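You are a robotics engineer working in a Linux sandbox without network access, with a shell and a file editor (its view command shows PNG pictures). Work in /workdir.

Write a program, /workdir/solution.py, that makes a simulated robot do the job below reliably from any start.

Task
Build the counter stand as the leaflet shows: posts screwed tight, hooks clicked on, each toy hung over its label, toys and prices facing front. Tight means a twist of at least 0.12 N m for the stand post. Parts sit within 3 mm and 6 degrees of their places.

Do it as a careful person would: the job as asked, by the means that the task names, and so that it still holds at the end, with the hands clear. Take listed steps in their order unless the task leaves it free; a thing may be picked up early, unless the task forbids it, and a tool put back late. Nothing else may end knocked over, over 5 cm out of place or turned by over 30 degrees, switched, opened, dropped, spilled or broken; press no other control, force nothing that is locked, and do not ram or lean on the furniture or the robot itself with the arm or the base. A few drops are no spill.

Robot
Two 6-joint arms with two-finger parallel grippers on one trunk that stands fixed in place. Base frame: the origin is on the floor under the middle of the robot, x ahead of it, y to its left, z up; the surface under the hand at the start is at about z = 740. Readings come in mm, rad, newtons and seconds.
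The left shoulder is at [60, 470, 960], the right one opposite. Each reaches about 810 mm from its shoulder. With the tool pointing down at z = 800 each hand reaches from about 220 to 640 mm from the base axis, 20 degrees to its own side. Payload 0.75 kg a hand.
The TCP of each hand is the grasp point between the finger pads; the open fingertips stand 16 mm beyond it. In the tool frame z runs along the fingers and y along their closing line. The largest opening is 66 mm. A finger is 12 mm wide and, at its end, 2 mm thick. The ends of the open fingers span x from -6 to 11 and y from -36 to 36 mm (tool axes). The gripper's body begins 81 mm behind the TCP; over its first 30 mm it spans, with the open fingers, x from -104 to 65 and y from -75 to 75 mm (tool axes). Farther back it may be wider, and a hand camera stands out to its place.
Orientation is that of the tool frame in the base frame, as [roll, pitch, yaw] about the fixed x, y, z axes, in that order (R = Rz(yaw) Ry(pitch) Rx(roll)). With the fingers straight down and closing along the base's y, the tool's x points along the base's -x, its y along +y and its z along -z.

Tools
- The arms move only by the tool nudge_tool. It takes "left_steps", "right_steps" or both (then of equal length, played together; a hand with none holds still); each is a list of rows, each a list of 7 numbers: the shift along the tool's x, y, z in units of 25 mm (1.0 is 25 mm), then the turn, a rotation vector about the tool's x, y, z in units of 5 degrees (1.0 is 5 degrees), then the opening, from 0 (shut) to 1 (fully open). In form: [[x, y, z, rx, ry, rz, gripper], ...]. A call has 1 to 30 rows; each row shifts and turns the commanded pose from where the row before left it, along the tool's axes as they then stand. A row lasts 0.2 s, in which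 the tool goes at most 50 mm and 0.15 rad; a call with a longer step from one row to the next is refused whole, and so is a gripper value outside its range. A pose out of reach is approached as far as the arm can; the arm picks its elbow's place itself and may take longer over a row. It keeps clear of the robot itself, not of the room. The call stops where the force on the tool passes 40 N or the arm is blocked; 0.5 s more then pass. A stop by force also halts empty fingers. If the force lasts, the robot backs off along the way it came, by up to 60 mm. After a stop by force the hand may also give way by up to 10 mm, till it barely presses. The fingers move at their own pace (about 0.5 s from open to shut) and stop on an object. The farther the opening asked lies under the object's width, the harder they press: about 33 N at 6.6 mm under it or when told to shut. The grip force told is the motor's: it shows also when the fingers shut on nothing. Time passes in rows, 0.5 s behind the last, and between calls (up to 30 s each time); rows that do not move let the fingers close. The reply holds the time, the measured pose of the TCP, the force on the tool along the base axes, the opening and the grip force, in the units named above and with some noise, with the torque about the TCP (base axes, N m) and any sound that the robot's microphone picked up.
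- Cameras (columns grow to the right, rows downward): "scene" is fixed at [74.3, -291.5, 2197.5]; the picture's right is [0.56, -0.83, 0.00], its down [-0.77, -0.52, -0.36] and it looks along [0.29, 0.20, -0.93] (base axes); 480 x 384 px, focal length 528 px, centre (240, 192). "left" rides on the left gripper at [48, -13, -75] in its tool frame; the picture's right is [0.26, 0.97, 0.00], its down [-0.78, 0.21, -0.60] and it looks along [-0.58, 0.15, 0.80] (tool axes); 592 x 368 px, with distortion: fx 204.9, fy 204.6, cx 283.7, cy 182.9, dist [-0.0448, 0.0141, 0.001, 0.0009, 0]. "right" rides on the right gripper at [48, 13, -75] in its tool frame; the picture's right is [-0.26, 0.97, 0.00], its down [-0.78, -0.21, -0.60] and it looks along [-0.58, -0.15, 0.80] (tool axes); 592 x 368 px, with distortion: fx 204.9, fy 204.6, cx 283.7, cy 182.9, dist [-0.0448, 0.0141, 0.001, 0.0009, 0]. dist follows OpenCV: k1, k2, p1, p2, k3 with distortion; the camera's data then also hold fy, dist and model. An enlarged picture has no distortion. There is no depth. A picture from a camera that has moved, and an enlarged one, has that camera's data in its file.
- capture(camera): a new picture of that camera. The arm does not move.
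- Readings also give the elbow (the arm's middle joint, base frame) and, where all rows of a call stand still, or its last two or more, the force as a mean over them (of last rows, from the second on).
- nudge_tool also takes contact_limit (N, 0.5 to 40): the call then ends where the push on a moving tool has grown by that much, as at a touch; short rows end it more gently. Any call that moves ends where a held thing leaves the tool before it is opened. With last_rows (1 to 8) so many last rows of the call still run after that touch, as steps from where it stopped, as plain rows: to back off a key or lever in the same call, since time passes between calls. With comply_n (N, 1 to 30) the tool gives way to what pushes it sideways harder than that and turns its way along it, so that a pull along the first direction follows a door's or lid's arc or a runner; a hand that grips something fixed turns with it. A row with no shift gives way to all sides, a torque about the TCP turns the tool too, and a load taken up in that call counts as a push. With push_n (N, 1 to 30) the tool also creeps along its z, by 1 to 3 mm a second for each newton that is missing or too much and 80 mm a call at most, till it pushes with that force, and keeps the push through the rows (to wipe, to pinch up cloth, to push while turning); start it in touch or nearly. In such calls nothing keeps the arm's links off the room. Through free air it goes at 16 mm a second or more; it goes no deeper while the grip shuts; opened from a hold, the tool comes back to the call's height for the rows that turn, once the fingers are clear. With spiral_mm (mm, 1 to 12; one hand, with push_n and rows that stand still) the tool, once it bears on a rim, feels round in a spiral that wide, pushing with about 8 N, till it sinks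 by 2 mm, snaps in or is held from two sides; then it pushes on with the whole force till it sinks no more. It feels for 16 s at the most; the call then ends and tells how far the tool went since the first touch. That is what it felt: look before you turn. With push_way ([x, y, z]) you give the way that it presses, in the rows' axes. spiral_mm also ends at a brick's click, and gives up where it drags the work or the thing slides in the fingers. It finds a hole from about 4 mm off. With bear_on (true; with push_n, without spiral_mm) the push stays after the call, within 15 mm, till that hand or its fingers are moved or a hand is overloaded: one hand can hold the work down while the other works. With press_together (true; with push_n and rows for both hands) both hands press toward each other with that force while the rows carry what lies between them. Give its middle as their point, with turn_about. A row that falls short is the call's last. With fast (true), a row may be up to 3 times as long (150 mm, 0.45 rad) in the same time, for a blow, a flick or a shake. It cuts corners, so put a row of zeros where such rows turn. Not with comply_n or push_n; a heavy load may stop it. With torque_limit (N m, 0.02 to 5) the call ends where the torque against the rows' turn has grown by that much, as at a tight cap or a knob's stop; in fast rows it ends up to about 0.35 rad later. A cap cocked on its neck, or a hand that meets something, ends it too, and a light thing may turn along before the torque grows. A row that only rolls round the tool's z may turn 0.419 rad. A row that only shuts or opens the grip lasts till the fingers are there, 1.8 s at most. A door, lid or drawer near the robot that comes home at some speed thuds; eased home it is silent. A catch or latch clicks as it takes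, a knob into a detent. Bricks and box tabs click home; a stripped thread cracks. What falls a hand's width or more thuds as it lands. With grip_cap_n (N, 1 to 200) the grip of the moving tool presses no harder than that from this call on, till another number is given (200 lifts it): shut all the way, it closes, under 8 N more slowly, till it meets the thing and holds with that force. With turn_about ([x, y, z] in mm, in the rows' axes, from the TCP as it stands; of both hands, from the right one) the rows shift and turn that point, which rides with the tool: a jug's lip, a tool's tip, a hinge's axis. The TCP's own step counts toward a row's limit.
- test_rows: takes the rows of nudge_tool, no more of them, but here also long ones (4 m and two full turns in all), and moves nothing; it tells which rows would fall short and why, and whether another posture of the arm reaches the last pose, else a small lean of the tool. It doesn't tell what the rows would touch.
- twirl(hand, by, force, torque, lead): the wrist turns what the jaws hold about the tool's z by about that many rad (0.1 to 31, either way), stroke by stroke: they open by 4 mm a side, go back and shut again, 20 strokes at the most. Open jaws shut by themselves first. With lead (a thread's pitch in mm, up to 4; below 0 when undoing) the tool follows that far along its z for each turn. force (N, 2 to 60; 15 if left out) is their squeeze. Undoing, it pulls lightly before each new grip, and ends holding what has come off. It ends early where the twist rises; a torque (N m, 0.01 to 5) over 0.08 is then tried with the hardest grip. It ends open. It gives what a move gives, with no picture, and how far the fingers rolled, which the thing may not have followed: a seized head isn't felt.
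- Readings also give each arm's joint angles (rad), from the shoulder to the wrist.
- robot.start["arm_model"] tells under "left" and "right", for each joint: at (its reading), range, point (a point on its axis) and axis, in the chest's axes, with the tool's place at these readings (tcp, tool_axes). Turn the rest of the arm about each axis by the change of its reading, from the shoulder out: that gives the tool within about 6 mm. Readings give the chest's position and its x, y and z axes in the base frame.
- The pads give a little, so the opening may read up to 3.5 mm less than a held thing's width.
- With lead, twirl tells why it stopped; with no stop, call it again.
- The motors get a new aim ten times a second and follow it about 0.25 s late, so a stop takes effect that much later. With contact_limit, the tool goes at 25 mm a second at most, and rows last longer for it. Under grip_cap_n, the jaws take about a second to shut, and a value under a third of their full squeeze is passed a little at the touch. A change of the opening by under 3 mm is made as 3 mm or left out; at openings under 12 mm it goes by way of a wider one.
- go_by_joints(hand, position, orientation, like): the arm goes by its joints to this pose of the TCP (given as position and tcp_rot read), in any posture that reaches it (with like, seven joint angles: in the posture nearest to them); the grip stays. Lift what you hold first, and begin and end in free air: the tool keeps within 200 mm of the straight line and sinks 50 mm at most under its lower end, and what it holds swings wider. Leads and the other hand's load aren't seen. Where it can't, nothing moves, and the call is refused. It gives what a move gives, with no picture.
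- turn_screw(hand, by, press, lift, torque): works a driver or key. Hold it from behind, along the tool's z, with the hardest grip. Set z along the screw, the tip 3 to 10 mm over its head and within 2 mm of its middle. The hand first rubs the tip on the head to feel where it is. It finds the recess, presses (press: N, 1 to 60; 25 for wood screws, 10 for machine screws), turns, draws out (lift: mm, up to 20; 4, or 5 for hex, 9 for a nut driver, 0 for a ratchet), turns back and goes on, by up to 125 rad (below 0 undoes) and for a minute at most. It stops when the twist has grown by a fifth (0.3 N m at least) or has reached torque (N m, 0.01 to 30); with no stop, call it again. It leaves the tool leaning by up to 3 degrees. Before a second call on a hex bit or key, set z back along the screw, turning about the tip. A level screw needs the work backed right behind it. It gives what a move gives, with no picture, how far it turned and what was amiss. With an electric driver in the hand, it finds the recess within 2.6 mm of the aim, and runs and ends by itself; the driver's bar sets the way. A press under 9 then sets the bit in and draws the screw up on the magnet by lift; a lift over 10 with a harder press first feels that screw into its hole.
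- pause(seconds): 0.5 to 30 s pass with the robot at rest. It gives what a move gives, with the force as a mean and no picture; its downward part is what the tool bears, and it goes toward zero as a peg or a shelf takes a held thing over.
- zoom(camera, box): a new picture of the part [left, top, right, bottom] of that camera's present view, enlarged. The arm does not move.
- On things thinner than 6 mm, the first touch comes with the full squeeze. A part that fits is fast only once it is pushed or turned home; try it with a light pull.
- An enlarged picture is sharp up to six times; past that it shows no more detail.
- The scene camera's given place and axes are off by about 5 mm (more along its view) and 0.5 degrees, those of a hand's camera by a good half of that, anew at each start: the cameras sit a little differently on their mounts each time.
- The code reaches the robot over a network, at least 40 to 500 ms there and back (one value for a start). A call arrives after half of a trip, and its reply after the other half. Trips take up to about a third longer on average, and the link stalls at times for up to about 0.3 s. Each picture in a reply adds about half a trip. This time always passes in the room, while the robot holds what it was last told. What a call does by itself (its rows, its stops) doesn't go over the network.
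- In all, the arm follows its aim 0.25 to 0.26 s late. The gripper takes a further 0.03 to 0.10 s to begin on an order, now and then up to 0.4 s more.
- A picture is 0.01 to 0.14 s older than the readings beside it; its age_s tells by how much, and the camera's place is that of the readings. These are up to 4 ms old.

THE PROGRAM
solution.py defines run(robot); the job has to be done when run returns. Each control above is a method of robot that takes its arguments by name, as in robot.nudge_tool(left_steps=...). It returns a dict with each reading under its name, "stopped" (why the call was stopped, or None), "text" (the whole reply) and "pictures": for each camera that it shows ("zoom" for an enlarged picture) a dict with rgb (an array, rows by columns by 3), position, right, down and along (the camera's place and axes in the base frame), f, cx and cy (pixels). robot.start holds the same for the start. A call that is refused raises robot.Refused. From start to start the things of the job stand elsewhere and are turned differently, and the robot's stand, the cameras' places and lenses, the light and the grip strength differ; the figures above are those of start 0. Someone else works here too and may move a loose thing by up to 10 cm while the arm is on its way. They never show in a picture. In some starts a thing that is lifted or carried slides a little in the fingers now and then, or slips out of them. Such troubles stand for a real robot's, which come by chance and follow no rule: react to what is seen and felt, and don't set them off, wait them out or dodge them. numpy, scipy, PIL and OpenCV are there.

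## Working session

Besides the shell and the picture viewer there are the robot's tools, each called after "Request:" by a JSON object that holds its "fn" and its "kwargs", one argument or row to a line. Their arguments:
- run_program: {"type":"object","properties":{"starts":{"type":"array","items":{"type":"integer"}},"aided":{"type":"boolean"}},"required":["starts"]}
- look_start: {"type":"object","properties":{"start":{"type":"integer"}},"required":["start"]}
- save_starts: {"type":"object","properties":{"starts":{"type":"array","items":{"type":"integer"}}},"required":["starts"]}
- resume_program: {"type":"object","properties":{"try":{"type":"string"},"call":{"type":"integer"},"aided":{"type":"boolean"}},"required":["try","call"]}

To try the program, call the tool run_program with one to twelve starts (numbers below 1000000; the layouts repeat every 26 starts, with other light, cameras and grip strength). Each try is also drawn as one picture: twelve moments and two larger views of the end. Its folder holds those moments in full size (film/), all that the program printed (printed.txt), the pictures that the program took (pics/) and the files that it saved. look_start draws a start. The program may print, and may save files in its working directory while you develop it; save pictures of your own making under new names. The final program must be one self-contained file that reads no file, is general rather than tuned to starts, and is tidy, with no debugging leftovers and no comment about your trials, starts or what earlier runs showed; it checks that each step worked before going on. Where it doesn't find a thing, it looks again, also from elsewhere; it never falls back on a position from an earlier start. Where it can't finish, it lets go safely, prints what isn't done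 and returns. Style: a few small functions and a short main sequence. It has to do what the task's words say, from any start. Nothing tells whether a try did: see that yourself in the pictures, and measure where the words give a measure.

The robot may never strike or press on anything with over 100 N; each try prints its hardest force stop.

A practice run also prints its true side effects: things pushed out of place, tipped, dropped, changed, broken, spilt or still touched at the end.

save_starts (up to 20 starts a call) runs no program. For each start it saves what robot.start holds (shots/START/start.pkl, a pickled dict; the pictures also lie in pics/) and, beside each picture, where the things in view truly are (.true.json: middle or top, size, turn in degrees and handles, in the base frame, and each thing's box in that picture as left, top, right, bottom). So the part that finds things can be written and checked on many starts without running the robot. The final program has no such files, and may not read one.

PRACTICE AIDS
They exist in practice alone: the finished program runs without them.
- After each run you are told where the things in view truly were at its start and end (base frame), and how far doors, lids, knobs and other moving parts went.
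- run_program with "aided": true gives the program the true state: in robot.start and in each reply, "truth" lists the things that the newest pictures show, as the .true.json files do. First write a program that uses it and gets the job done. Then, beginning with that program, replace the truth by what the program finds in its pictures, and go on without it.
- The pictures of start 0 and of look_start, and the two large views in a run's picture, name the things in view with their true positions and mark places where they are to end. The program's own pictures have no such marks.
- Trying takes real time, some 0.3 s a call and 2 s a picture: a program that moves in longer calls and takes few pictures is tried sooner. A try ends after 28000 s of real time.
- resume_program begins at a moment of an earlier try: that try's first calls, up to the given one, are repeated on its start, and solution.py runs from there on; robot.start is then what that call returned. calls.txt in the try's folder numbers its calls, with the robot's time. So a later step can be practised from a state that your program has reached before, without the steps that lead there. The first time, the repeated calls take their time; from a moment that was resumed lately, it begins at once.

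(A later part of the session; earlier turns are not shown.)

Request:
{"fn": "run_program", "kwargs": {
  "starts": [78,64,69,71,74,65,107,63,42,47,49,51]
}}

```text
start 78: the program ran to its end; ended at 2772 s after 1314 calls; force stops 0; side effects: none; picture: runs/042_start78/film.png
truly, at the start (base frame, mm): stand base middle [593.0, 144.0, 752.0], turned -90.0 degrees; hook bar middle [435.0, 34.0, 765.0], turned -102.0 degrees; yellow toy card middle [371.0, 299.0, 755.0], turned 34.0 degrees; blue toy card middle [445.0, 556.0, 751.0], turned -176.0 degrees; green toy card middle [764.0, 490.0, 751.0], turned 148.0 degrees; pink toy card middle [390.0, 428.0, 757.0], turned 88.0 degrees; price ticket holder middle [372.0, -354.0, 753.0], turned 169.0 degrees; price ticket holder middle [331.0, -237.0, 753.0], turned -173.0 degrees; price ticket holder middle [416.0, -282.0, 753.0], turned 46.0 degrees; price ticket holder middle [381.0, -197.0, 753.0], turned 174.0 degrees; header sign middle [292.0, 53.0, 770.0], turned -91.0 degrees; stand post middle [585.0, 463.0, 864.0], turned -90.0 degrees; stand post middle [585.0, 387.0, 864.0], turned -90.0 degrees; display hook middle [547.0, -106.0, 750.0], turned -152.0 degrees; display hook middle [573.0, -206.0, 782.0], turned -88.0 degrees; display hook middle [574.0, -252.0, 782.0], turned -88.0 degrees
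truly, at the end (base frame, mm): stand base middle [475.0, 33.0, 752.0], turned -102.0 degrees; hook bar middle [514.0, 25.0, 917.0], turned -102.0 degrees; yellow toy card middle [491.0, 160.0, 853.0], turned -103.0 degrees; blue toy card middle [474.0, 77.0, 853.0], turned -102.0 degrees; green toy card middle [454.0, -6.0, 853.0], turned -102.0 degrees; pink toy card middle [439.0, -90.0, 853.0], turned -103.0 degrees; price ticket holder middle [416.0, 3.0, 940.0], turned -102.0 degrees; price ticket holder middle [452.0, 168.0, 940.0], turned -102.0 degrees; price ticket holder middle [398.0, -81.0, 940.0], turned -102.0 degrees; price ticket holder middle [434.0, 86.0, 940.0], turned -102.0 degrees; header sign middle [517.0, 24.0, 977.0], turned -102.0 degrees; stand post middle [479.0, -144.0, 862.0], turned -84.0 degrees; stand post middle [552.0, 192.0, 862.0], turned -100.0 degrees; display hook middle [458.0, -7.0, 918.0], turned -102.0 degrees; display hook middle [494.0, 159.0, 918.0], turned -102.0 degrees; display hook middle [476.0, 76.0, 918.0], turned -102.0 degrees
The stand is built.

start 64: the program ran to its end; ended at 2978 s after 1471 calls; force stops 0; side effects: ps card holder was pushed out of place; picture: runs/042_start64/film.png
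truly, at the start (base frame, mm): stand base middle [541.0, 55.0, 752.0], turned -19.0 degrees; hook bar middle [288.0, 44.0, 765.0], turned 95.0 degrees; yellow toy card middle [536.0, 269.0, 751.0], turned -9.0 degrees; blue toy card middle [431.0, 329.0, 751.0], turned 119.0 degrees; green toy card middle [242.0, 515.0, 754.0], turned -169.0 degrees; pink toy card middle [329.0, 441.0, 751.0], turned -85.0 degrees; price ticket holder middle [446.0, -157.0, 753.0], turned -70.0 degrees; price ticket holder middle [366.0, -119.0, 753.0], turned -35.0 degrees; price ticket holder middle [328.0, -224.0, 753.0], turned 105.0 degrees; price ticket holder middle [243.0, -215.0, 753.0], turned 82.0 degrees; header sign middle [218.0, 100.0, 770.0], turned -90.0 degrees; stand post middle [480.0, 446.0, 864.0], turned -82.0 degrees; stand post middle [491.0, 371.0, 864.0], turned -82.0 degrees; display hook middle [473.0, -230.0, 782.0], turned -88.0 degrees; display hook middle [475.0, -276.0, 782.0], turned -88.0 degrees; display hook middle [477.0, -322.0, 782.0], turned -88.0 degrees
truly, at the end (base frame, mm): stand base middle [519.0, 87.0, 752.0], turned -76.0 degrees; hook bar middle [558.0, 96.0, 917.0], turned -76.0 degrees; yellow toy card middle [477.0, 208.0, 853.0], turned -76.0 degrees; blue toy card middle [499.0, 125.0, 853.0], turned -76.0 degrees; green toy card middle [517.0, 43.0, 853.0], turned -77.0 degrees; pink toy card middle [540.0, -39.0, 853.0], turned -76.0 degrees; price ticket holder middle [459.0, 115.0, 940.0], turned -76.0 degrees; price ticket holder middle [480.0, 33.0, 940.0], turned -76.0 degrees; price ticket holder middle [438.0, 198.0, 940.0], turned -76.0 degrees; price ticket holder middle [500.0, -49.0, 940.0], turned -76.0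 degrees; header sign middle [560.0, 97.0, 977.0], turned -76.0 degrees; stand post middle [601.0, -70.0, 862.0], turned 161.0 degrees; stand post middle [518.0, 264.0, 862.0], turned -93.0 degrees; display hook middle [480.0, 208.0, 918.0], turned -76.0 degrees; display hook middle [521.0, 44.0, 918.0], turned -76.0 degrees; display hook middle [542.0, -39.0, 918.0], turned -76.0 degrees
Mishap: the toy card is not where it was
The stand is built.

start 69: the program ran to its end; ended at 3003 s after 1513 calls; force stops 0; side effects: none; picture: runs/042_start69/film.png
truly, at the start (base frame, mm): stand base middle [533.0, 124.0, 752.0], turned 89.0 degrees; hook bar middle [424.0, 114.0, 765.0], turned -91.0 degrees; yellow toy card middle [432.0, 638.0, 751.0], turned 143.0 degrees; blue toy card middle [329.0, 337.0, 756.0], turned 39.0 degrees; green toy card middle [753.0, 276.0, 751.0], turned -95.0 degrees; pink toy card middle [496.0, 500.0, 751.0], turned -13.0 degrees; price ticket holder middle [408.0, -401.0, 753.0], turned -116.0 degrees; price ticket holder middle [384.0, -74.0, 753.0], turned 88.0 degrees; price ticket holder middle [354.0, 40.0, 753.0], turned -77.0 degrees; price ticket holder middle [552.0, -383.0, 753.0], turned -88.0 degrees; header sign middle [308.0, 64.0, 770.0], turned -88.0 degrees; stand post middle [585.0, 463.0, 864.0], turned -90.0 degrees; stand post middle [585.0, 387.0, 864.0], turned -90.0 degrees; display hook middle [593.0, -85.0, 750.0], turned -168.0 degrees; display hook middle [597.0, -214.0, 782.0], turned -75.0 degrees; display hook middle [609.0, -259.0, 782.0], turned -75.0 degrees
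truly, at the end (base frame, mm): stand base middle [515.0, 78.0, 752.0], turned -77.0 degrees; hook bar middle [554.0, 87.0, 917.0], turned -77.0 degrees; yellow toy card middle [473.0, 199.0, 853.0], turned -77.0 degrees; blue toy card middle [493.0, 116.0, 853.0], turned -77.0 degrees; green toy card middle [512.0, 34.0, 853.0], turned -77.0 degrees; pink toy card middle [534.0, -49.0, 853.0], turned -77.0 degrees; price ticket holder middle [475.0, 25.0, 940.0], turned -76.0 degrees; price ticket holder middle [436.0, 190.0, 940.0], turned -77.0 degrees; price ticket holder middle [494.0, -58.0, 940.0], turned -76.0 degrees; price ticket holder middle [455.0, 107.0, 940.0], turned -77.0 degrees; header sign middle [556.0, 87.0, 977.0], turned 103.0 degrees; stand post middle [595.0, -80.0, 862.0], turned -99.0 degrees; stand post middle [516.0, 255.0, 862.0], turned -95.0 degrees; display hook middle [536.0, -48.0, 918.0], turned -77.0 degrees; display hook middle [477.0, 200.0, 918.0], turned -77.0 degrees; display hook middle [497.0, 117.0, 918.0], turned -77.0 degrees
Mishap: there is no room to put the bar down
Mishap: there is no room to put the bar down
Mishap: there is no room to put the toy card down
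The stand is built.

start 71: the program ran to its end; ended at 3759 s after 1533 calls; force stops 0; side effects: ps post1 on the floor; picture: runs/042_start71/film.png
truly, at the start (base frame, mm): stand base middle [531.0, 7.0, 752.0], turned 87.0 degrees; hook bar middle [394.0, -28.0, 765.0], turned 89.0 degrees; yellow toy card middle [465.0, 281.0, 751.0], turned -106.0 degrees; blue toy card middle [481.0, 499.0, 751.0], turned -47.0 degrees; green toy card middle [259.0, 384.0, 754.0], turned -76.0 degrees; pink toy card middle [278.0, 470.0, 754.0], turned -160.0 degrees; price ticket holder middle [320.0, -31.0, 753.0], turned -109.0 degrees; price ticket holder middle [385.0, -298.0, 753.0], turned -46.0 degrees; price ticket holder middle [316.0, -424.0, 753.0], turned -3.0 degrees; price ticket holder middle [314.0, -182.0, 753.0], turned 132.0 degrees; header sign middle [260.0, 41.0, 770.0], turned -88.0 degrees; stand post middle [609.0, 359.0, 864.0], turned -107.0 degrees; stand post middle [587.0, 286.0, 864.0], turned -107.0 degrees; display hook middle [573.0, -234.0, 766.0], turned 103.0 degrees; display hook middle [525.0, -305.0, 782.0], turned -96.0 degrees; display hook middle [520.0, -351.0, 782.0], turned -96.0 degrees
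truly, at the end (base frame, mm): stand base middle [482.0, 95.0, 752.0], turned 61.0 degrees; hook bar middle [323.0, 2.0, 765.0], turned 74.0 degrees; yellow toy card middle [768.0, 511.0, 751.0], turned -15.0 degrees; blue toy card middle [624.0, 655.0, 751.0], turned -88.0 degrees; green toy card middle [246.0, 373.0, 754.0], turned -80.0 degrees; pink toy card middle [276.0, 464.0, 754.0], turned -172.0 degrees; price ticket holder middle [317.0, -31.0, 753.0], turned -106.0 degrees; price ticket holder middle [385.0, -298.0, 753.0], turned -46.0 degrees; price ticket holder middle [316.0, -424.0, 753.0], turned -3.0 degrees; price ticket holder middle [295.0, -192.0, 753.0], turned 146.0 degrees; header sign middle [260.0, 41.0, 770.0], turned -88.0 degrees; stand post middle [136.0, 917.0, 11.0], turned -125.0 degrees; stand post middle [506.0, 624.0, 850.0], turned 147.0 degrees; display hook middle [573.0, -234.0, 766.0], turned 103.0 degrees; display hook middle [525.0, -305.0, 782.0], turned -96.0 degrees; display hook middle [520.0, -351.0, 782.0], turned -96.0 degrees
Mishap: the toy card is not where it was
Mishap: the base does not come along
Mishap: the base does not come along
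Mishap: the base does not come along
Mishap: the base does not come along
Mishap: the base does not come along
Mishap: the base does not come along
Mishap: the base does not come along
Mishap: the base does not come along
Mishap: the post does not show in the fingers
Mishap: the post does not show in the fingers
Mishap: the post does not show in the fingers
Mishap: the post does not show in the fingers
Mishap: the post does not show in the fingers
Mishap: the post does not show in the fingers
Mishap: the post does not show in the fingers
Mishap: stopped in row 13 (left hand): the held thing left the tool; the commanded pose is now the measured one
Mishap: the post does not show in the fingers
Mishap: the post does not show in the fingers
Mishap: the post does not show in the fingers
Mishap: the post does not show in the fingers
Mishap: the post does not show in the fingers
Not done: post, post, bar, hook, hook, hook, hook, toy card, toy card, toy card, toy card, price holder, price holder, price holder, price holder, header

start 74: the program ran to its end; ended at 2179 s after 1029 calls; force stops 0; side effects: ps bar on the floor; picture: runs/042_start74/film.png
truly, at the start (base frame, mm): stand base middle [676.0, 176.0, 752.0], turned 175.0 degrees; hook bar middle [436.0, 46.0, 765.0], turned -86.0 degrees; yellow toy card middle [446.0, 579.0, 751.0], turned -69.0 degrees; blue toy card middle [393.0, 43.0, 752.0], turned 56.0 degrees; green toy card middle [486.0, 432.0, 770.0], turned -95.0 degrees; pink toy card middle [535.0, 439.0, 751.0], turned 175.0 degrees; price ticket holder middle [582.0, -443.0, 753.0], turned -176.0 degrees; price ticket holder middle [367.0, -66.0, 753.0], turned 74.0 degrees; price ticket holder middle [413.0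, -236.0, 753.0], turned 118.0 degrees; price ticket holder middle [570.0, -125.0, 753.0], turned 128.0 degrees; header sign middle [298.0, 166.0, 770.0], turned -93.0 degrees; stand post middle [623.0, 428.0, 864.0], turned -75.0 degrees; stand post middle [642.0, 354.0, 864.0], turned -75.0 degrees; display hook middle [567.0, -196.0, 782.0], turned -110.0 degrees; display hook middle [551.0, -239.0, 782.0], turned -110.0 degrees; display hook middle [535.0, -283.0, 782.0], turned -110.0 degrees
truly, at the end (base frame, mm): stand base middle [456.0, 45.0, 752.0], turned -102.0 degrees; hook bar middle [360.0, 107.0, 38.0], turned -175.0 degrees; yellow toy card middle [446.0, 579.0, 751.0], turned -69.0 degrees; blue toy card middle [533.0, 339.0, 751.0], turned 89.0 degrees; green toy card middle [486.0, 432.0, 770.0], turned -95.0 degrees; pink toy card middle [535.0, 439.0, 751.0], turned 175.0 degrees; price ticket holder middle [582.0, -443.0, 753.0], turned -176.0 degrees; price ticket holder middle [442.0, -404.0, 753.0], turned -112.0 degrees; price ticket holder middle [413.0, -236.0, 753.0], turned 118.0 degrees; price ticket holder middle [570.0, -125.0, 753.0], turned 128.0 degrees; header sign middle [694.0, 464.0, 770.0], turned 146.0 degrees; stand post middle [460.0, -132.0, 862.0], turned -160.0 degrees; stand post middle [534.0, 204.0, 862.0], turned -81.0 degrees; display hook middle [567.0, -196.0, 782.0], turned -110.0 degrees; display hook middle [551.0, -239.0, 782.0], turned -110.0 degrees; display hook middle [535.0, -283.0, 782.0], turned -110.0 degrees
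Mishap: the bar is not where it was
Mishap: there is no room to put the bar down
Mishap: the bar is not where it was
Mishap: stopped in row 10 (right hand): the held thing left the tool; the commanded pose is now the measured one
Mishap: stopped in row 6 (right hand): the held thing left the tool; the commanded pose is now the measured one
Mishap: the bar is not where it was
Mishap: the bar is not where it was
Mishap: no hand gets at the bar
Mishap: no hand gets at the bar
Mishap: the bar is not where it was
Mishap: the bar is not where it was
Not done: bar, hook, hook, hook, hook, toy card, toy card, toy card, toy card, price holder, price holder, price holder, price holder, header

start 65: the program ran to its end; ended at 2656 s after 1145 calls; force stops 0; side effects: none; picture: runs/042_start65/film.png
truly, at the start (base frame, mm): stand base middle [544.0, -32.0, 752.0], turned -89.0 degrees; hook bar middle [410.0, 29.0, 765.0], turned 90.0 degrees; yellow toy card middle [576.0, 170.0, 761.0], turned -17.0 degrees; blue toy card middle [303.0, 379.0, 771.0], turned 110.0 degrees; green toy card middle [539.0, 480.0, 751.0], turned 67.0 degrees; pink toy card middle [472.0, 313.0, 751.0], turned 143.0 degrees; price ticket holder middle [447.0, -452.0, 753.0], turned 179.0 degrees; price ticket holder middle [288.0, -499.0, 753.0], turned 15.0 degrees; price ticket holder middle [348.0, -229.0, 753.0], turned -39.0 degrees; price ticket holder middle [276.0, -346.0, 753.0], turned -15.0 degrees; header sign middle [334.0, -1.0, 770.0], turned -94.0 degrees; stand post middle [599.0, 359.0, 864.0], turned -51.0 degrees; stand post middle [647.0, 300.0, 864.0], turned -51.0 degrees; display hook middle [506.0, -266.0, 782.0], turned -90.0 degrees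; display hook middle [506.0, -312.0, 782.0], turned -90.0 degrees; display hook middle [506.0, -358.0, 782.0], turned -90.0 degrees
truly, at the end (base frame, mm): stand base middle [545.0, -32.0, 752.0], turned -89.0 degrees; hook bar middle [585.0, -32.0, 917.0], turned -89.0 degrees; yellow toy card middle [530.0, 94.0, 853.0], turned -88.0 degrees; blue toy card middle [531.0, 10.0, 853.0], turned -89.0 degrees; green toy card middle [532.0, -76.0, 853.0], turned -88.0 degrees; pink toy card middle [541.0, 336.0, 751.0], turned 166.0 degrees; price ticket holder middle [447.0, -452.0, 753.0], turned 179.0 degrees; price ticket holder middle [288.0, -499.0, 753.0], turned 15.0 degrees; price ticket holder middle [348.0, -229.0, 753.0], turned -39.0 degrees; price ticket holder middle [276.0, -346.0, 753.0], turned -15.0 degrees; header sign middle [334.0, -1.0, 770.0], turned -94.0 degrees; stand post middle [590.0, -204.0, 862.0], turned -106.0 degrees; stand post middle [584.0, 140.0, 862.0], turned -150.0 degrees; display hook middle [534.0, 94.0, 918.0], turned -88.0 degrees; display hook middle [536.0, 10.0, 918.0], turned -89.0 degrees; display hook middle [537.0, -76.0, 918.0], turned -88.0 degrees
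Mishap: the toy card is not where it was
Mishap: the left hand is held up
Mishap: the left hand is held up
Mishap: the toy card is not where it was
Mishap: the toy card does not show in the fingers
Mishap: the left hand is held up
Mishap: the left hand is held up
Mishap: the toy card is not where it was
Not done: toy card, price holder, price holder, price holder, price holder, header

start 107: the program ran to its end; ended at 2690 s after 1256 calls; force stops 0; side effects: none; picture: runs/042_start107/film.png
truly, at the start (base frame, mm): stand base middle [465.0, 136.0, 752.0], turned -91.0 degrees; hook bar middle [359.0, 88.0, 765.0], turned -90.0 degrees; yellow toy card middle [256.0, 591.0, 751.0], turned 138.0 degrees; blue toy card middle [417.0, 537.0, 751.0], turned 5.0 degrees; green toy card middle [716.0, 150.0, 751.0], turned 2.0 degrees; pink toy card middle [681.0, 248.0, 752.0], turned 34.0 degrees; price ticket holder middle [335.0, -316.0, 753.0], turned -76.0 degrees; price ticket holder middle [458.0, -401.0, 753.0], turned -1.0 degrees; price ticket holder middle [277.0, -339.0, 753.0], turned 132.0 degrees; price ticket holder middle [492.0, -108.0, 753.0], turned -97.0 degrees; header sign middle [302.0, -56.0, 770.0], turned 93.0 degrees; stand post middle [570.0, 479.0, 864.0], turned -101.0 degrees; stand post middle [555.0, 404.0, 864.0], turned -101.0 degrees; display hook middle [502.0, -177.0, 782.0], turned -90.0 degrees; display hook middle [503.0, -223.0, 782.0], turned -90.0 degrees; display hook middle [503.0, -269.0, 782.0], turned -90.0 degrees
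truly, at the end (base frame, mm): stand base middle [466.0, 135.0, 752.0], turned -91.0 degrees; hook bar middle [506.0, 134.0, 917.0], turned -91.0 degrees; yellow toy card middle [457.0, 263.0, 853.0], turned -91.0 degrees; blue toy card middle [455.0, 178.0, 853.0], turned -91.0 degrees; green toy card middle [454.0, 93.0, 853.0], turned -91.0 degrees; pink toy card middle [452.0, 7.0, 853.0], turned -90.0 degrees; price ticket holder middle [413.0, 8.0, 940.0], turned -91.0 degrees; price ticket holder middle [415.0, 94.0, 940.0], turned -91.0 degrees; price ticket holder middle [416.0, 178.0, 940.0], turned -91.0 degrees; price ticket holder middle [417.0, 263.0, 940.0], turned -91.0 degrees; header sign middle [508.0, 134.0, 977.0], turned 89.0 degrees; stand post middle [506.0, -38.0, 862.0], turned -93.0 degrees; stand post middle [511.0, 306.0, 862.0], turned -109.0 degrees; display hook middle [460.0, 263.0, 918.0], turned -91.0 degrees; display hook middle [458.0, 178.0, 918.0], turned -91.0 degrees; display hook middle [457.0, 93.0, 918.0], turned -91.0 degrees
Mishap: no hand gets at the toy card
Mishap: no hand gets at the toy card
Mishap: the toy card is not where it was
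The stand is built.

start 63: the program ran to its end; ended at 2190 s after 1138 calls; force stops 0; side effects: none; picture: runs/042_start63/film.png
truly, at the start (base frame, mm): stand base middle [475.0, 100.0, 752.0], turned -90.0 degrees; hook bar middle [366.0, 72.0, 765.0], turned 90.0 degrees; yellow toy card middle [648.0, 201.0, 751.0], turned -7.0 degrees; blue toy card middle [435.0, 450.0, 751.0], turned -55.0 degrees; green toy card middle [486.0, 575.0, 751.0], turned -154.0 degrees; pink toy card middle [267.0, 568.0, 751.0], turned -63.0 degrees; price ticket holder middle [399.0, -429.0, 753.0], turned 118.0 degrees; price ticket holder middle [264.0, -131.0, 753.0], turned -86.0 degrees; price ticket holder middle [413.0, -337.0, 753.0], turned -2.0 degrees; price ticket holder middle [416.0, -231.0, 753.0], turned -166.0 degrees; header sign middle [304.0, 126.0, 770.0], turned -91.0 degrees; stand post middle [602.0, 472.0, 864.0], turned -111.0 degrees; stand post middle [574.0, 401.0, 864.0], turned -111.0 degrees; display hook middle [592.0, -154.0, 782.0], turned -96.0 degrees; display hook middle [587.0, -200.0, 782.0], turned -96.0 degrees; display hook middle [582.0, -246.0, 782.0], turned -96.0 degrees
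truly, at the end (base frame, mm): stand base middle [478.0, 99.0, 752.0], turned -90.0 degrees; hook bar middle [518.0, 99.0, 917.0], turned -90.0 degrees; yellow toy card middle [465.0, 227.0, 853.0], turned -90.0 degrees; blue toy card middle [467.0, 142.0, 853.0], turned -90.0 degrees; green toy card middle [466.0, 57.0, 853.0], turned -91.0 degrees; pink toy card middle [466.0, -29.0, 853.0], turned -89.0 degrees; price ticket holder middle [427.0, 227.0, 940.0], turned -90.0 degrees; price ticket holder middle [427.0, 141.0, 940.0], turned -90.0 degrees; price ticket holder middle [427.0, 57.0, 940.0], turned -90.0 degrees; price ticket holder middle [427.0, -28.0, 940.0], turned -90.0 degrees; header sign middle [520.0, 99.0, 977.0], turned 90.0 degrees; stand post middle [520.0, -73.0, 862.0], turned 167.0 degrees; stand post middle [520.0, 271.0, 862.0], turned 132.0 degrees; display hook middle [470.0, 227.0, 918.0], turned -90.0 degrees; display hook middle [470.0, 142.0, 918.0], turned -90.0 degrees; display hook middle [470.0, 57.0, 918.0], turned -90.0 degrees
The stand is built.

start 42: the program ran to its end; ended at 3159 s after 1499 calls; force stops 0; side effects: none; picture: runs/042_start42/film.png
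truly, at the start (base frame, mm): stand base middle [559.0, 52.0, 752.0], turned -94.0 degrees; hook bar middle [417.0, -204.0, 765.0], turned -98.0 degrees; yellow toy card middle [481.0, 473.0, 751.0], turned -117.0 degrees; blue toy card middle [298.0, 345.0, 751.0], turned -27.0 degrees; green toy card middle [507.0, 318.0, 751.0], turned -83.0 degrees; pink toy card middle [701.0, 492.0, 751.0], turned 58.0 degrees; price ticket holder middle [297.0, -367.0, 753.0], turned -84.0 degrees; price ticket holder middle [618.0, -439.0, 753.0], turned 18.0 degrees; price ticket holder middle [471.0, -465.0, 753.0], turned 177.0 degrees; price ticket holder middle [333.0, -269.0, 753.0], turned 38.0 degrees; header sign middle [331.0, 46.0, 770.0], turned -87.0 degrees; stand post middle [665.0, 384.0, 864.0], turned -112.0 degrees; stand post middle [637.0, 313.0, 864.0], turned -112.0 degrees; display hook middle [557.0, -244.0, 782.0], turned -73.0 degrees; display hook middle [571.0, -288.0, 782.0], turned -73.0 degrees; display hook middle [584.0, -332.0, 782.0], turned -73.0 degrees
truly, at the end (base frame, mm): stand base middle [515.0, 68.0, 752.0], turned -81.0 degrees; hook bar middle [554.0, 74.0, 917.0], turned -81.0 degrees; yellow toy card middle [483.0, 193.0, 853.0], turned -81.0 degrees; blue toy card middle [496.0, 108.0, 853.0], turned -81.0 degrees; green toy card middle [509.0, 23.0, 853.0], turned -80.0 degrees; pink toy card middle [524.0, -60.0, 853.0], turned -82.0 degrees; price ticket holder middle [484.0, -66.0, 940.0], turned -81.0 degrees; price ticket holder middle [444.0, 186.0, 940.0], turned -81.0 degrees; price ticket holder middle [471.0, 17.0, 940.0], turned -80.0 degrees; price ticket holder middle [457.0, 102.0, 940.0], turned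 -81.0 degrees; header sign middle [557.0, 75.0, 977.0], turned -81.0 degrees; stand post middle [584.0, -95.0, 862.0], turned 144.0 degrees; stand post middle [528.0, 245.0, 862.0], turned -40.0 degrees; display hook middle [486.0, 193.0, 917.0], turned -81.0 degrees; display hook middle [499.0, 109.0, 917.0], turned -81.0 degrees; display hook middle [513.0, 24.0, 917.0], turned -80.0 degrees
Mishap: the price holder does not sit in its seat
The stand is built.

start 47: the program ran to its end; ended at 3193 s after 1347 calls; force stops 0; side effects: ps card holder was pushed out of place; picture: runs/042_start47/film.png
truly, at the start (base frame, mm): stand base middle [525.0, -50.0, 752.0], turned -90.0 degrees; hook bar middle [410.0, -50.0, 765.0], turned -90.0 degrees; yellow toy card middle [685.0, 230.0, 751.0], turned -174.0 degrees; blue toy card middle [386.0, 428.0, 752.0], turned 34.0 degrees; green toy card middle [271.0, 207.0, 751.0], turned 92.0 degrees; pink toy card middle [458.0, 420.0, 751.0], turned 150.0 degrees; price ticket holder middle [329.0, -289.0, 753.0], turned -174.0 degrees; price ticket holder middle [392.0, -362.0, 753.0], turned -170.0 degrees; price ticket holder middle [455.0, -449.0, 753.0], turned 139.0 degrees; price ticket holder middle [630.0, -227.0, 753.0], turned 57.0 degrees; header sign middle [322.0, -50.0, 770.0], turned -90.0 degrees; stand post middle [585.0, 313.0, 864.0], turned -90.0 degrees; stand post middle [585.0, 237.0, 864.0], turned -90.0 degrees; display hook middle [556.0, -316.0, 782.0], turned -90.0 degrees; display hook middle [556.0, -362.0, 782.0], turned -90.0 degrees; display hook middle [556.0, -408.0, 782.0], turned -90.0 degrees
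truly, at the end (base frame, mm): stand base middle [503.0, -61.0, 752.0], turned -98.0 degrees; hook bar middle [542.0, -67.0, 917.0], turned -98.0 degrees; yellow toy card middle [507.0, 67.0, 853.0], turned -98.0 degrees; blue toy card middle [498.0, -18.0, 853.0], turned -98.0 degrees; green toy card middle [486.0, -102.0, 853.0], turned -98.0 degrees; pink toy card middle [474.0, -186.0, 853.0], turned -98.0 degrees; price ticket holder middle [446.0, -96.0, 940.0], turned -98.0 degrees; price ticket holder middle [435.0, -181.0, 940.0], turned -98.0 degrees; price ticket holder middle [469.0, 71.0, 940.0], turned -97.0 degrees; price ticket holder middle [458.0, -13.0, 940.0], turned -98.0 degrees; header sign middle [545.0, -67.0, 977.0], turned -98.0 degrees; stand post middle [521.0, -237.0, 862.0], turned 6.0 degrees; stand post middle [568.0, 103.0, 862.0], turned -178.0 degrees; display hook middle [512.0, 66.0, 918.0], turned -97.0 degrees; display hook middle [500.0, -18.0, 917.0], turned -98.0 degrees; display hook middle [488.0, -102.0, 917.0], turned -98.0 degrees
Mishap: stopped in row 6 (right hand): the held thing left the tool; the commanded pose is now the measured one
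Mishap: the toy card is not where it was
The stand is built.

start 49: the program ran to its end; ended at 2679 s after 1396 calls; force stops 0; side effects: none; picture: runs/042_start49/film.png
truly, at the start (base frame, mm): stand base middle [540.0, 36.0, 752.0], turned -92.0 degrees; hook bar middle [408.0, 76.0, 765.0], turned -90.0 degrees; yellow toy card middle [288.0, 486.0, 751.0], turned -91.0 degrees; blue toy card middle [535.0, 563.0, 751.0], turned -107.0 degrees; green toy card middle [737.0, 364.0, 751.0], turned 19.0 degrees; pink toy card middle [502.0, 308.0, 751.0], turned 91.0 degrees; price ticket holder middle [510.0, -399.0, 753.0], turned 2.0 degrees; price ticket holder middle [409.0, -220.0, 753.0], turned 115.0 degrees; price ticket holder middle [336.0, -210.0, 753.0], turned 32.0 degrees; price ticket holder middle [412.0, -362.0, 753.0], turned 107.0 degrees; header sign middle [316.0, 59.0, 770.0], turned 81.0 degrees; stand post middle [542.0, 463.0, 864.0], turned -90.0 degrees; stand post middle [542.0, 387.0, 864.0], turned -90.0 degrees; display hook middle [581.0, -162.0, 754.0], turned 88.0 degrees; display hook middle [556.0, -262.0, 782.0], turned -90.0 degrees; display hook middle [556.0, -308.0, 782.0], turned -90.0 degrees
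truly, at the end (base frame, mm): stand base middle [505.0, 71.0, 752.0], turned -81.0 degrees; hook bar middle [545.0, 78.0, 917.0], turned -81.0 degrees; yellow toy card middle [471.0, 194.0, 852.0], turned -82.0 degrees; blue toy card middle [485.0, 111.0, 853.0], turned -81.0 degrees; green toy card middle [498.0, 27.0, 853.0], turned -80.0 degrees; pink toy card middle [514.0, -57.0, 853.0], turned -80.0 degrees; price ticket holder middle [448.0, 105.0, 940.0], turned -81.0 degrees; price ticket holder middle [435.0, 188.0, 940.0], turned -81.0 degrees; price ticket holder middle [462.0, 21.0, 940.0], turned -81.0 degrees; price ticket holder middle [475.0, -63.0, 940.0], turned -81.0 degrees; header sign middle [547.0, 78.0, 977.0], turned 99.0 degrees; stand post middle [574.0, -92.0, 862.0], turned 176.0 degrees; stand post middle [519.0, 248.0, 862.0], turned -117.0 degrees; display hook middle [517.0, -56.0, 918.0], turned -81.0 degrees; display hook middle [477.0, 196.0, 918.0], turned -81.0 degrees; display hook middle [490.0, 112.0, 918.0], turned -81.0 degrees
The stand is built.

start 51: the program ran to its end; ended at 4113 s after 1651 calls; force stops 0; side effects: ps toy2 on the floor; ps toy3 on the floor; picture: runs/042_start51/film.png
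truly, at the start (base frame, mm): stand base middle [491.0, 70.0, 752.0], turned -88.0 degrees; hook bar middle [349.0, 101.0, 765.0], turned -90.0 degrees; yellow toy card middle [372.0, 595.0, 751.0], turned 137.0 degrees; blue toy card middle [474.0, 433.0, 751.0], turned -5.0 degrees; green toy card middle [446.0, 352.0, 751.0], turned 9.0 degrees; pink toy card middle [259.0, 435.0, 756.0], turned -165.0 degrees; price ticket holder middle [285.0, -331.0, 753.0], turned 135.0 degrees; price ticket holder middle [291.0, -177.0, 753.0], turned -86.0 degrees; price ticket holder middle [235.0, -210.0, 753.0], turned 131.0 degrees; price ticket holder middle [355.0, -197.0, 753.0], turned -29.0 degrees; header sign middle [263.0, 80.0, 770.0], turned -81.0 degrees; stand post middle [604.0, 391.0, 864.0], turned -107.0 degrees; stand post middle [583.0, 318.0, 864.0], turned -107.0 degrees; display hook middle [506.0, -166.0, 782.0], turned -90.0 degrees; display hook middle [506.0, -212.0, 782.0], turned -90.0 degrees; display hook middle [506.0, -258.0, 782.0], turned -90.0 degrees
truly, at the end (base frame, mm): stand base middle [488.0, 71.0, 752.0], turned -88.0 degrees; hook bar middle [528.0, 72.0, 917.0], turned -88.0 degrees; yellow toy card middle [471.0, 198.0, 853.0], turned -88.0 degrees; blue toy card middle [347.0, 200.0, 12.0], turned 93.0 degrees; green toy card middle [266.0, 176.0, 11.0], turned 79.0 degrees; pink toy card middle [259.0, 435.0, 756.0], turned -165.0 degrees; price ticket holder middle [285.0, -331.0, 753.0], turned 135.0 degrees; price ticket holder middle [291.0, -177.0, 753.0], turned -86.0 degrees; price ticket holder middle [235.0, -210.0, 753.0], turned 131.0 degrees; price ticket holder middle [355.0, -197.0, 753.0], turned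 -29.0 degrees; header sign middle [263.0, 80.0, 770.0], turned -81.0 degrees; stand post middle [536.0, -100.0, 862.0], turned -144.0 degrees; stand post middle [523.0, 244.0, 862.0], turned 152.0 degrees; display hook middle [475.0, 198.0, 918.0], turned -88.0 degrees; display hook middle [478.0, 113.0, 918.0], turned -88.0 degrees; display hook middle [481.0, 28.0, 918.0], turned -88.0 degrees
Mishap: stopped in row 8 (right hand): the arm was blocked; the commanded pose is now the measured one
Mishap: the left hand is held up
Mishap: the left hand is held up
Mishap: the left hand is held up
Mishap: the toy card is not where it was
Mishap: the toy card is not where it was
Mishap: the toy card is not where it was
Mishap: the toy card is nowhere to be seen
Mishap: the toy card is nowhere to be seen
Mishap: the toy card is nowhere to be seen
Mishap: the toy card is nowhere to be seen
Mishap: the toy card is nowhere to be seen
Mishap: the toy card is nowhere to be seen
Not done: toy card, toy card, toy card, price holder, price holder, price holder, price holder, header
```

```bash
cd /workdir && wc -l src/* && cat src/00_head* src/10_geometry* src/20_shapes*
```

```text
    31 src/00_head.py
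    67 src/10_geometry.py
   154 src/20_shapes.py
   101 src/30_belief.py
   184 src/40_vision.py
    56 src/45_print.py
   366 src/50_arm.py
   128 src/60_world.py
   219 src/65_survey.py
   162 src/70_kinds.py
   337 src/80_handling.py
   103 src/85_fastening.py
   162 src/87_towing.py
   102 src/90_main.py
  2172 total
"""Builds the counter toy stand of the leaflet with two soft arms.

All places (the arms' links, the cameras, the parts) are frames of one Kalman filter, which is fed by fitting the
parts' known outlines to enlarged pictures. Each part is found, picked, handed over if need be, set into its place
and looked at again. Lengths are in mm and angles in rad; a part's front is its -y and its top its +z.
"""
import contextlib
import functools
import itertools
from dataclasses import dataclass

import cv2
import numpy as np
from numpy.lib.stride_tricks import sliding_window_view
from numpy.linalg import inv, norm
from scipy.optimize import linear_sum_assignment
from scipy.spatial import ConvexHull
from scipy.spatial.transform import Rotation

DEG = np.pi / 180
X, Y, Z = np.eye(3)
TABLE = 740.0
RANDOM = np.random.default_rng(0)


class Mishap(Exception):
    """A step did not go as it should."""


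class NoWay(Mishap):
    """A move cannot be planned, so nothing has moved."""
# ------------------------------------------------------------------------------------------------------- geometry

def unit(vector):
    vector = np.asarray(vector, float)
    return vector / (norm(vector, axis=-1, keepdims=True) + 1e-12)


def pose(place=(0, 0, 0), turn=(0, 0, 0)):
    """Rigid transform from a shift and a rotation vector. Like the functions below, it also takes stacks."""
    place, turn = np.broadcast_arrays(place, turn)
    result = np.zeros(place.shape[:-1] + (4, 4))
    result[..., :3, :3] = Rotation.from_rotvec(1.0 * turn.reshape(-1, 3)).as_matrix().reshape(place.shape + (3,))
    result[..., :3, 3], result[..., 3, 3] = place, 1
    return result


def facing(place, z, y):
    """The pose at `place` that has the given z axis, and its y axis as near to `y` as can be."""
    z, x = unit(z), unit(np.cross(y, z))
    top = np.stack(np.broadcast_arrays(x, np.cross(z, x), z, place), -1)
    return np.concatenate([top, 0 * top[..., :1, :] + [0, 0, 0, 1]], -2)


def screw(motion):
    """The pose that a twist (three shifts, three turns) leads to."""
    half = pose(turn=motion[..., 3:] / 2)
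    return half @ pose(motion[..., :3], motion[..., 3:] / 2)


def turn_of(transform):
    return Rotation.from_matrix(transform[..., :3, :3]).as_rotvec()


def twist_of(transform):
    turn = turn_of(transform)
    return np.concatenate([Rotation.from_rotvec(-turn / 2).apply(transform[..., :3, 3]), turn], -1)


def apply(transform, points):
    moved = np.atleast_2d(points) @ transform[..., :3, :3].swapaxes(-1, -2) + transform[..., None, :3, 3]
    return moved[..., 0, :] if np.ndim(points) == 1 else moved


def adjoint(transform):
    """The matrix that takes twists from the transform's inner axes to its outer ones."""
    x, y, z = transform[:3, 3]
    result = np.zeros((6, 6))
    result[:3, :3] = result[3:, 3:] = transform[:3, :3]
    result[:3, 3:] = np.array([[0, -z, y], [z, 0, -x], [-y, x, 0]]) @ transform[:3, :3]
    return result


def line(start, end, step):
    """Poses along the straight line from one pose to another, both included, about `step` mm apart."""
    shift, turn = end[:3, 3] - start[:3, 3], turn_of(inv(start) @ end)
    part = np.linspace(0, 1, 2 + int(max(norm(shift), 330 * norm(turn)) / step))[:, None]
    return pose(part * shift) @ start @ pose(turn=part * turn)


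def compass(count):
    """Level unit vectors all round."""
    return apply(pose(turn=np.arange(count)[:, None] * 2 * np.pi / count * Z), X)


def scatter(shift, turn):
    """Covariance of a twist, from standard deviations in mm and in degrees."""
    return np.diag(np.r_[np.ones(3) * shift, np.ones(3) * turn * DEG] ** 2)
# --------------------------------------------------------------------------------------------------------- shapes

PALE, WARM, ANY = (0.09, 0.58), (0.55, 9), (0.15, 9)


class Shape:
    """Convex solids with printed outlines (`marks`) on them. `clear` solids are in the way but don't show.

    `downs` are those of its directions that may point down while it rests on the table, and `tint` is the range
    in which its colour differs from the table's. In so many `turns` about its z it looks the same.
    """

    def __init__(self, solids, marks=(), clear=(), downs=(-Z,), tint=PALE, turns=1):
        hulls = [ConvexHull(corners) for corners in [*solids, *clear]]
        edges = [(hull.points[np.delete(corners, k)], hull.equations[[face, other], :3], number < len(solids))
                 for number, hull in enumerate(hulls) for face, corners in enumerate(hull.simplices)
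                 for k, other in enumerate(hull.neighbors[face])
                 if other > face and hull.equations[face, :3] @ hull.equations[other, :3] < 0.9995]
        edges += [(corners[[k - 1, k]], [normal, normal / 2], True)
                  for corners, normal in marks for k in range(len(corners))]
        self.ends, self.normals, self.shows = (np.array(column) for column in zip(*edges))
        self.sharp = (self.normals[:, 0] * self.normals[:, 1]).sum(1) < 0.8
        planes = [np.unique(hull.equations.round(4), axis=0) for hull in hulls]
        self.planes, self.opaque = np.vstack(planes), len(solids)
        self.first = np.cumsum([0] + [len(some) for some in planes[:-1]])
        self.low, self.high = self.ends.min((0, 1)), self.ends.max((0, 1))
        self.middle, self.radius = (self.low + self.high) / 2, norm(self.high - self.low) / 2
        self.turns = pose(turn=np.arange(turns)[:, None] * 2 * np.pi / turns * Z)
        self.tint, self.rests = tint, inv(facing(self.middle, -np.array(downs), [0.001, 1, 0.001]))
        self.rests[:, 2, 3] -= apply(self.rests, np.vstack(self.ends))[..., 2].min(1)

    def distance(self, points):
        """Lower bound of each point's distance from the shape, negative inside."""
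        return np.maximum.reduceat(self.planes[:, :3] @ points.T + self.planes[:, 3:], self.first).min(0)

    def hides(self, points, eye, grown):
        """Which points the shape, grown by so many mm, hides from the eye."""
        slope = (eye - points) @ self.planes[:, :3].T + 1e-9
        cut = (grown - points @ self.planes[:, :3].T - self.planes[:, 3]) / slope
        enters = np.maximum.reduceat(np.where(slope < 0, cut, 0), self.first, 1).clip(0)
        leaves = np.minimum.reduceat(np.where(slope > 0, cut, 1), self.first, 1).clip(None, 1)
        return (enters < leaves)[:, :self.opaque].any(1)

    def outline(self, eye, count):
        """Points spread evenly over the edges that the eye sees, and the edges' directions there."""
        faces = np.einsum("ijk,ik->ij", self.normals, eye - self.ends[:, 0]) > 0
        start, end = self.ends[self.shows & faces.any(1) & (self.sharp | ~faces.all(1))].swapaxes(0, 1)
        length = norm(unit(start - eye) - unit(end - eye), axis=1) + 1e-9
        total = np.cumsum(length)
        along = (np.arange(count) + 0.5) / count * total[-1]
        edge = np.searchsorted(total, along)
        points = start[edge] + (end - start)[edge] * ((total[edge] - along) / length[edge])[:, None]
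        seen = ~self.hides(points, eye, -0.12)
        return points[seen], unit(end - start)[edge[seen]]

    def mismatch(self, one, other):
        """The angle between two poses, leaving out turns that make no difference."""
        return norm(turn_of(inv(one @ self.turns) @ other), axis=1).min()

    def balls(self, step):
        """Small balls (x, y, z, radius) that stand for the shape when it is carried past other things."""
        edges = [np.linspace(start, end, 2 + int(2 * norm(end - start) / step)) for start, end in self.ends]
        grid = box(*(np.linspace(low, high, 3 + 2 * int((high - low) / step / 5))
                     for low, high in zip(self.low, self.high)))
        points = np.vstack([*edges, grid[self.distance(grid) < 0]])
        kept = np.unique((points / step).round(), axis=0, return_index=True)[1]
        return np.c_[points[kept], np.full(len(kept), step / 3)]


def box(xs, ys, zs):
    return np.array(list(itertools.product(xs, ys, zs)), float)


def both(value):
    return -value, value


def lathe(profile, x=0.0, y=0.0, sides=20):
    angles = np.arange(sides) * 2 * np.pi / sides
    return np.array([(x + r * np.cos(angle), y + r * np.sin(angle), z) for r, z in profile for angle in angles])


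def prism(outline, axis, *levels):
    return np.vstack([np.insert(np.array(outline, float), axis, level, 1) for level in levels])


def rod(start, end, radius):
    way = np.subtract(end, start)
    return apply(facing(start, way, X), lathe([(radius, 0), (radius, norm(way))], sides=12))


def oblong(us, vs, radius=0.0):
    """Outline of a rectangle, with rounded corners if a radius is given."""
    centres = box(np.subtract(us, both(radius)), np.subtract(vs, both(radius)), [0])[[3, 1, 0, 2], :2]
    return [centre + radius * np.array([np.cos(angle), np.sin(angle)]) for k, centre in enumerate(centres)
            for angle in (k + np.linspace(0, 1, 4 if radius else 1)) * np.pi / 2]


SLOTS = (-127.5, -42.5, 42.5, 127.5)
STUDS = both(172.0)
BASE = Shape([box(both(192), both(68), (0, 12)), *(lathe([(4, 11), (4, 24), (3, 25)], x, 42) for x in STUDS)],
             [(prism(oblong((x - 33, x + 33), (-60, -24)), 2, 12), Z) for x in SLOTS], tint=ANY)
POST = Shape([lathe([(14, 0), (14, 15.5), (10, 19)]), lathe([(10, 19), (10, 142)]),
              lathe([(6, 142), (6, 211), (3, 220)])], downs=[-Z, (1, 0, 0.03)], turns=18)
BAR = Shape([box(both(180), (-13.5, -10), (0, 22)), *(lathe([(10, 0), (10, 50)], x) for x in STUDS),
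             *(prism([(x + s * 13.5, 22), (x + s * 16, 25), (x + s * 18, 25), (x + s * 19, 22)], 1, -13.5, -10)
               for x in SLOTS for s in both(1))],
            [*((lathe([(6.3, z)], x), way) for x in STUDS for z, way in ((0, -Z), (50, Z))),
             *((prism(oblong((x - 10.5, x + 10.5), (2, 18)), 1, -13.5), -Y) for x in SLOTS)], downs=[-Z, -Y, Y])
HEADER = Shape([box(both(162), both(2), (0, 60)), *(lathe([(10, 0), (10, 29), (7, 32)], x) for x in STUDS)],
               downs=[-Z, (0, 1, 0.1)], tint=WARM, turns=2)
HOOK = Shape([prism([(-5.3, 3), (-2.3, 3), (-2.3, -17), (-4.7, -20), (-5.3, -20)], 0, -12, 12),
              prism([(5.3, 3), (2.3, 3), (2.3, -12), (4.7, -15), (5.3, -15)], 0, -12, 12),
              box(both(12), both(5.3), (0, 3)),
              rod((0, -5.3, -15.7), (0, -67.3, -15.7), 1.5), rod((0, -67.3, -15.7), (0, -76.3, -10.7), 1.5),
              rod((0, -4.3, -0.8), (0, -14.3, 11.8), 1.5), rod((0, -14.3, 11.8), (0, -80, 11.8), 1.5),
              prism([(-8, 9), (8, 9), (8, 24), (6, 28), (-6, 28), (-8, 24)], 1, -82.7, -80)],
             downs=[(0, -0.04, -1), (-1, -0.05, 0), (1, -0.05, 0), (0, 0.22, 1)])
CARD = Shape([prism(oblong(both(36), both(56), 5), 1, -0.8, 0.8)],
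             [(prism(oblong(both(13), (38, 47), 3.4), 1, 0.8 * side), side * Y) for side in both(1)],
             [prism(oblong(both(23), (-42, 16), 9), 1, -21.2, -0.8)], [-Y, Y, -Z, (1.7, -1, 0), (-1.7, -1, 0)], ANY)
PRICE = Shape([box(both(26), both(5.5), (0, 26))], downs=[-Z, Y])
POST_RACK = Shape([box(both(65), both(30), (0, 14)), *(lathe([(4, 13), (4, 26)], x) for x in both(38))],
                  tint=WARM, turns=2)
HOOK_RACK = Shape([box(both(92), both(37), (0, 8)), box(both(92), (20.3, 23.8), (7, 41.5))], tint=WARM)
CARD_RACK = Shape([box(both(86), both(49), (0, 10)),
                   *(box(both(86), (y + 1.3 * side, y + 7 * side), (9, 20)) for y in both(32) for side in both(1))],
                  tint=WARM, turns=2)
RACKS = POST_RACK, HOOK_RACK, CARD_RACK
STOWED = {(POST_RACK, POST): pose(box(both(38), [0], [14])),
          (HOOK_RACK, HOOK): pose(box((-69, -23, 23, 69), [22], [41.5]), 3 * DEG * X)}
EASEL = pose(2 * Z, -31 * DEG * X)
LEAFLET = Shape([prism([(0, 2), (200, 2), (155, 260)], 0, -211, 211)],
                [(apply(EASEL, prism(oblong((x, x + 80.8), zs), 1, 0)), -EASEL[:3, 1])
                 for x in (-202, -40.4, 121.2) for zs in ((7, 138), (138, 269))], tint=ANY)

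FINGER_SECTIONS = [(15, (-1, 8.5), (-0.5, 1.4)), (-28, (-16, 18), (3, 19.3)), (-47, (-33, 25), (3.6, 23)),
                   (-80, (-25, 17), (4, 23))]
FINGERS = [Shape([np.vstack([box(xs, side * np.array(ys), [z]) for z, xs, ys in pair])
                  for pair in itertools.pairwise(FINGER_SECTIONS)]) for side in both(1)]
FINGERTIPS = Shape([np.vstack([box(xs, side * (33 + np.array(ys)), [z]) for z, xs, ys in FINGER_SECTIONS[:2]])
                    for side in both(1)])
KNUCKLES = Shape([box((-33, 25), (36 * side, 56 * side), (-80, -28)) for side in both(1)])
PALM = Shape([box((-32, 22), both(75), (-105, -78)), box((20, 65), both(27), (-115, -71)),
              box((-104, -30), both(25), (-135, -92)), box((-40, 22), both(27), (-215, -100))])
FOREARM = Shape([box(both(25), both(32), (-320, 15))])
UPPER_ARM = Shape([box(both(25), both(35), (-20, 320)), box((0, 85), both(35), (275, 325))])
TRUNK = [Shape([box((-500, 183), both(620), (760, 836))]), Shape([box((-245, -165), both(45), (830, 1700))]),
         *(Shape([box((-60, 140), (y - 85, y + 85), (830, 990))]) for y in both(470))]
UNEXPLORED = Shape([], clear=[box((180, 1000), both(900), (600, TABLE))])
BRINK = Shape([], clear=[box(both(2000), (-30, 2000), (600, 1000))])
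TABLE_TOP = Shape([box((-500, 1500), both(1500), (600, TABLE))])
WALLS = [Shape([box((915, 1500), both(1500), (600, 1800))]), Shape([box((100, 1500), (-1500, -630), (600, 1800))])]
FURNITURE = [(shape, np.eye(4)) for shape in (TABLE_TOP, *TRUNK, *WALLS)]
```

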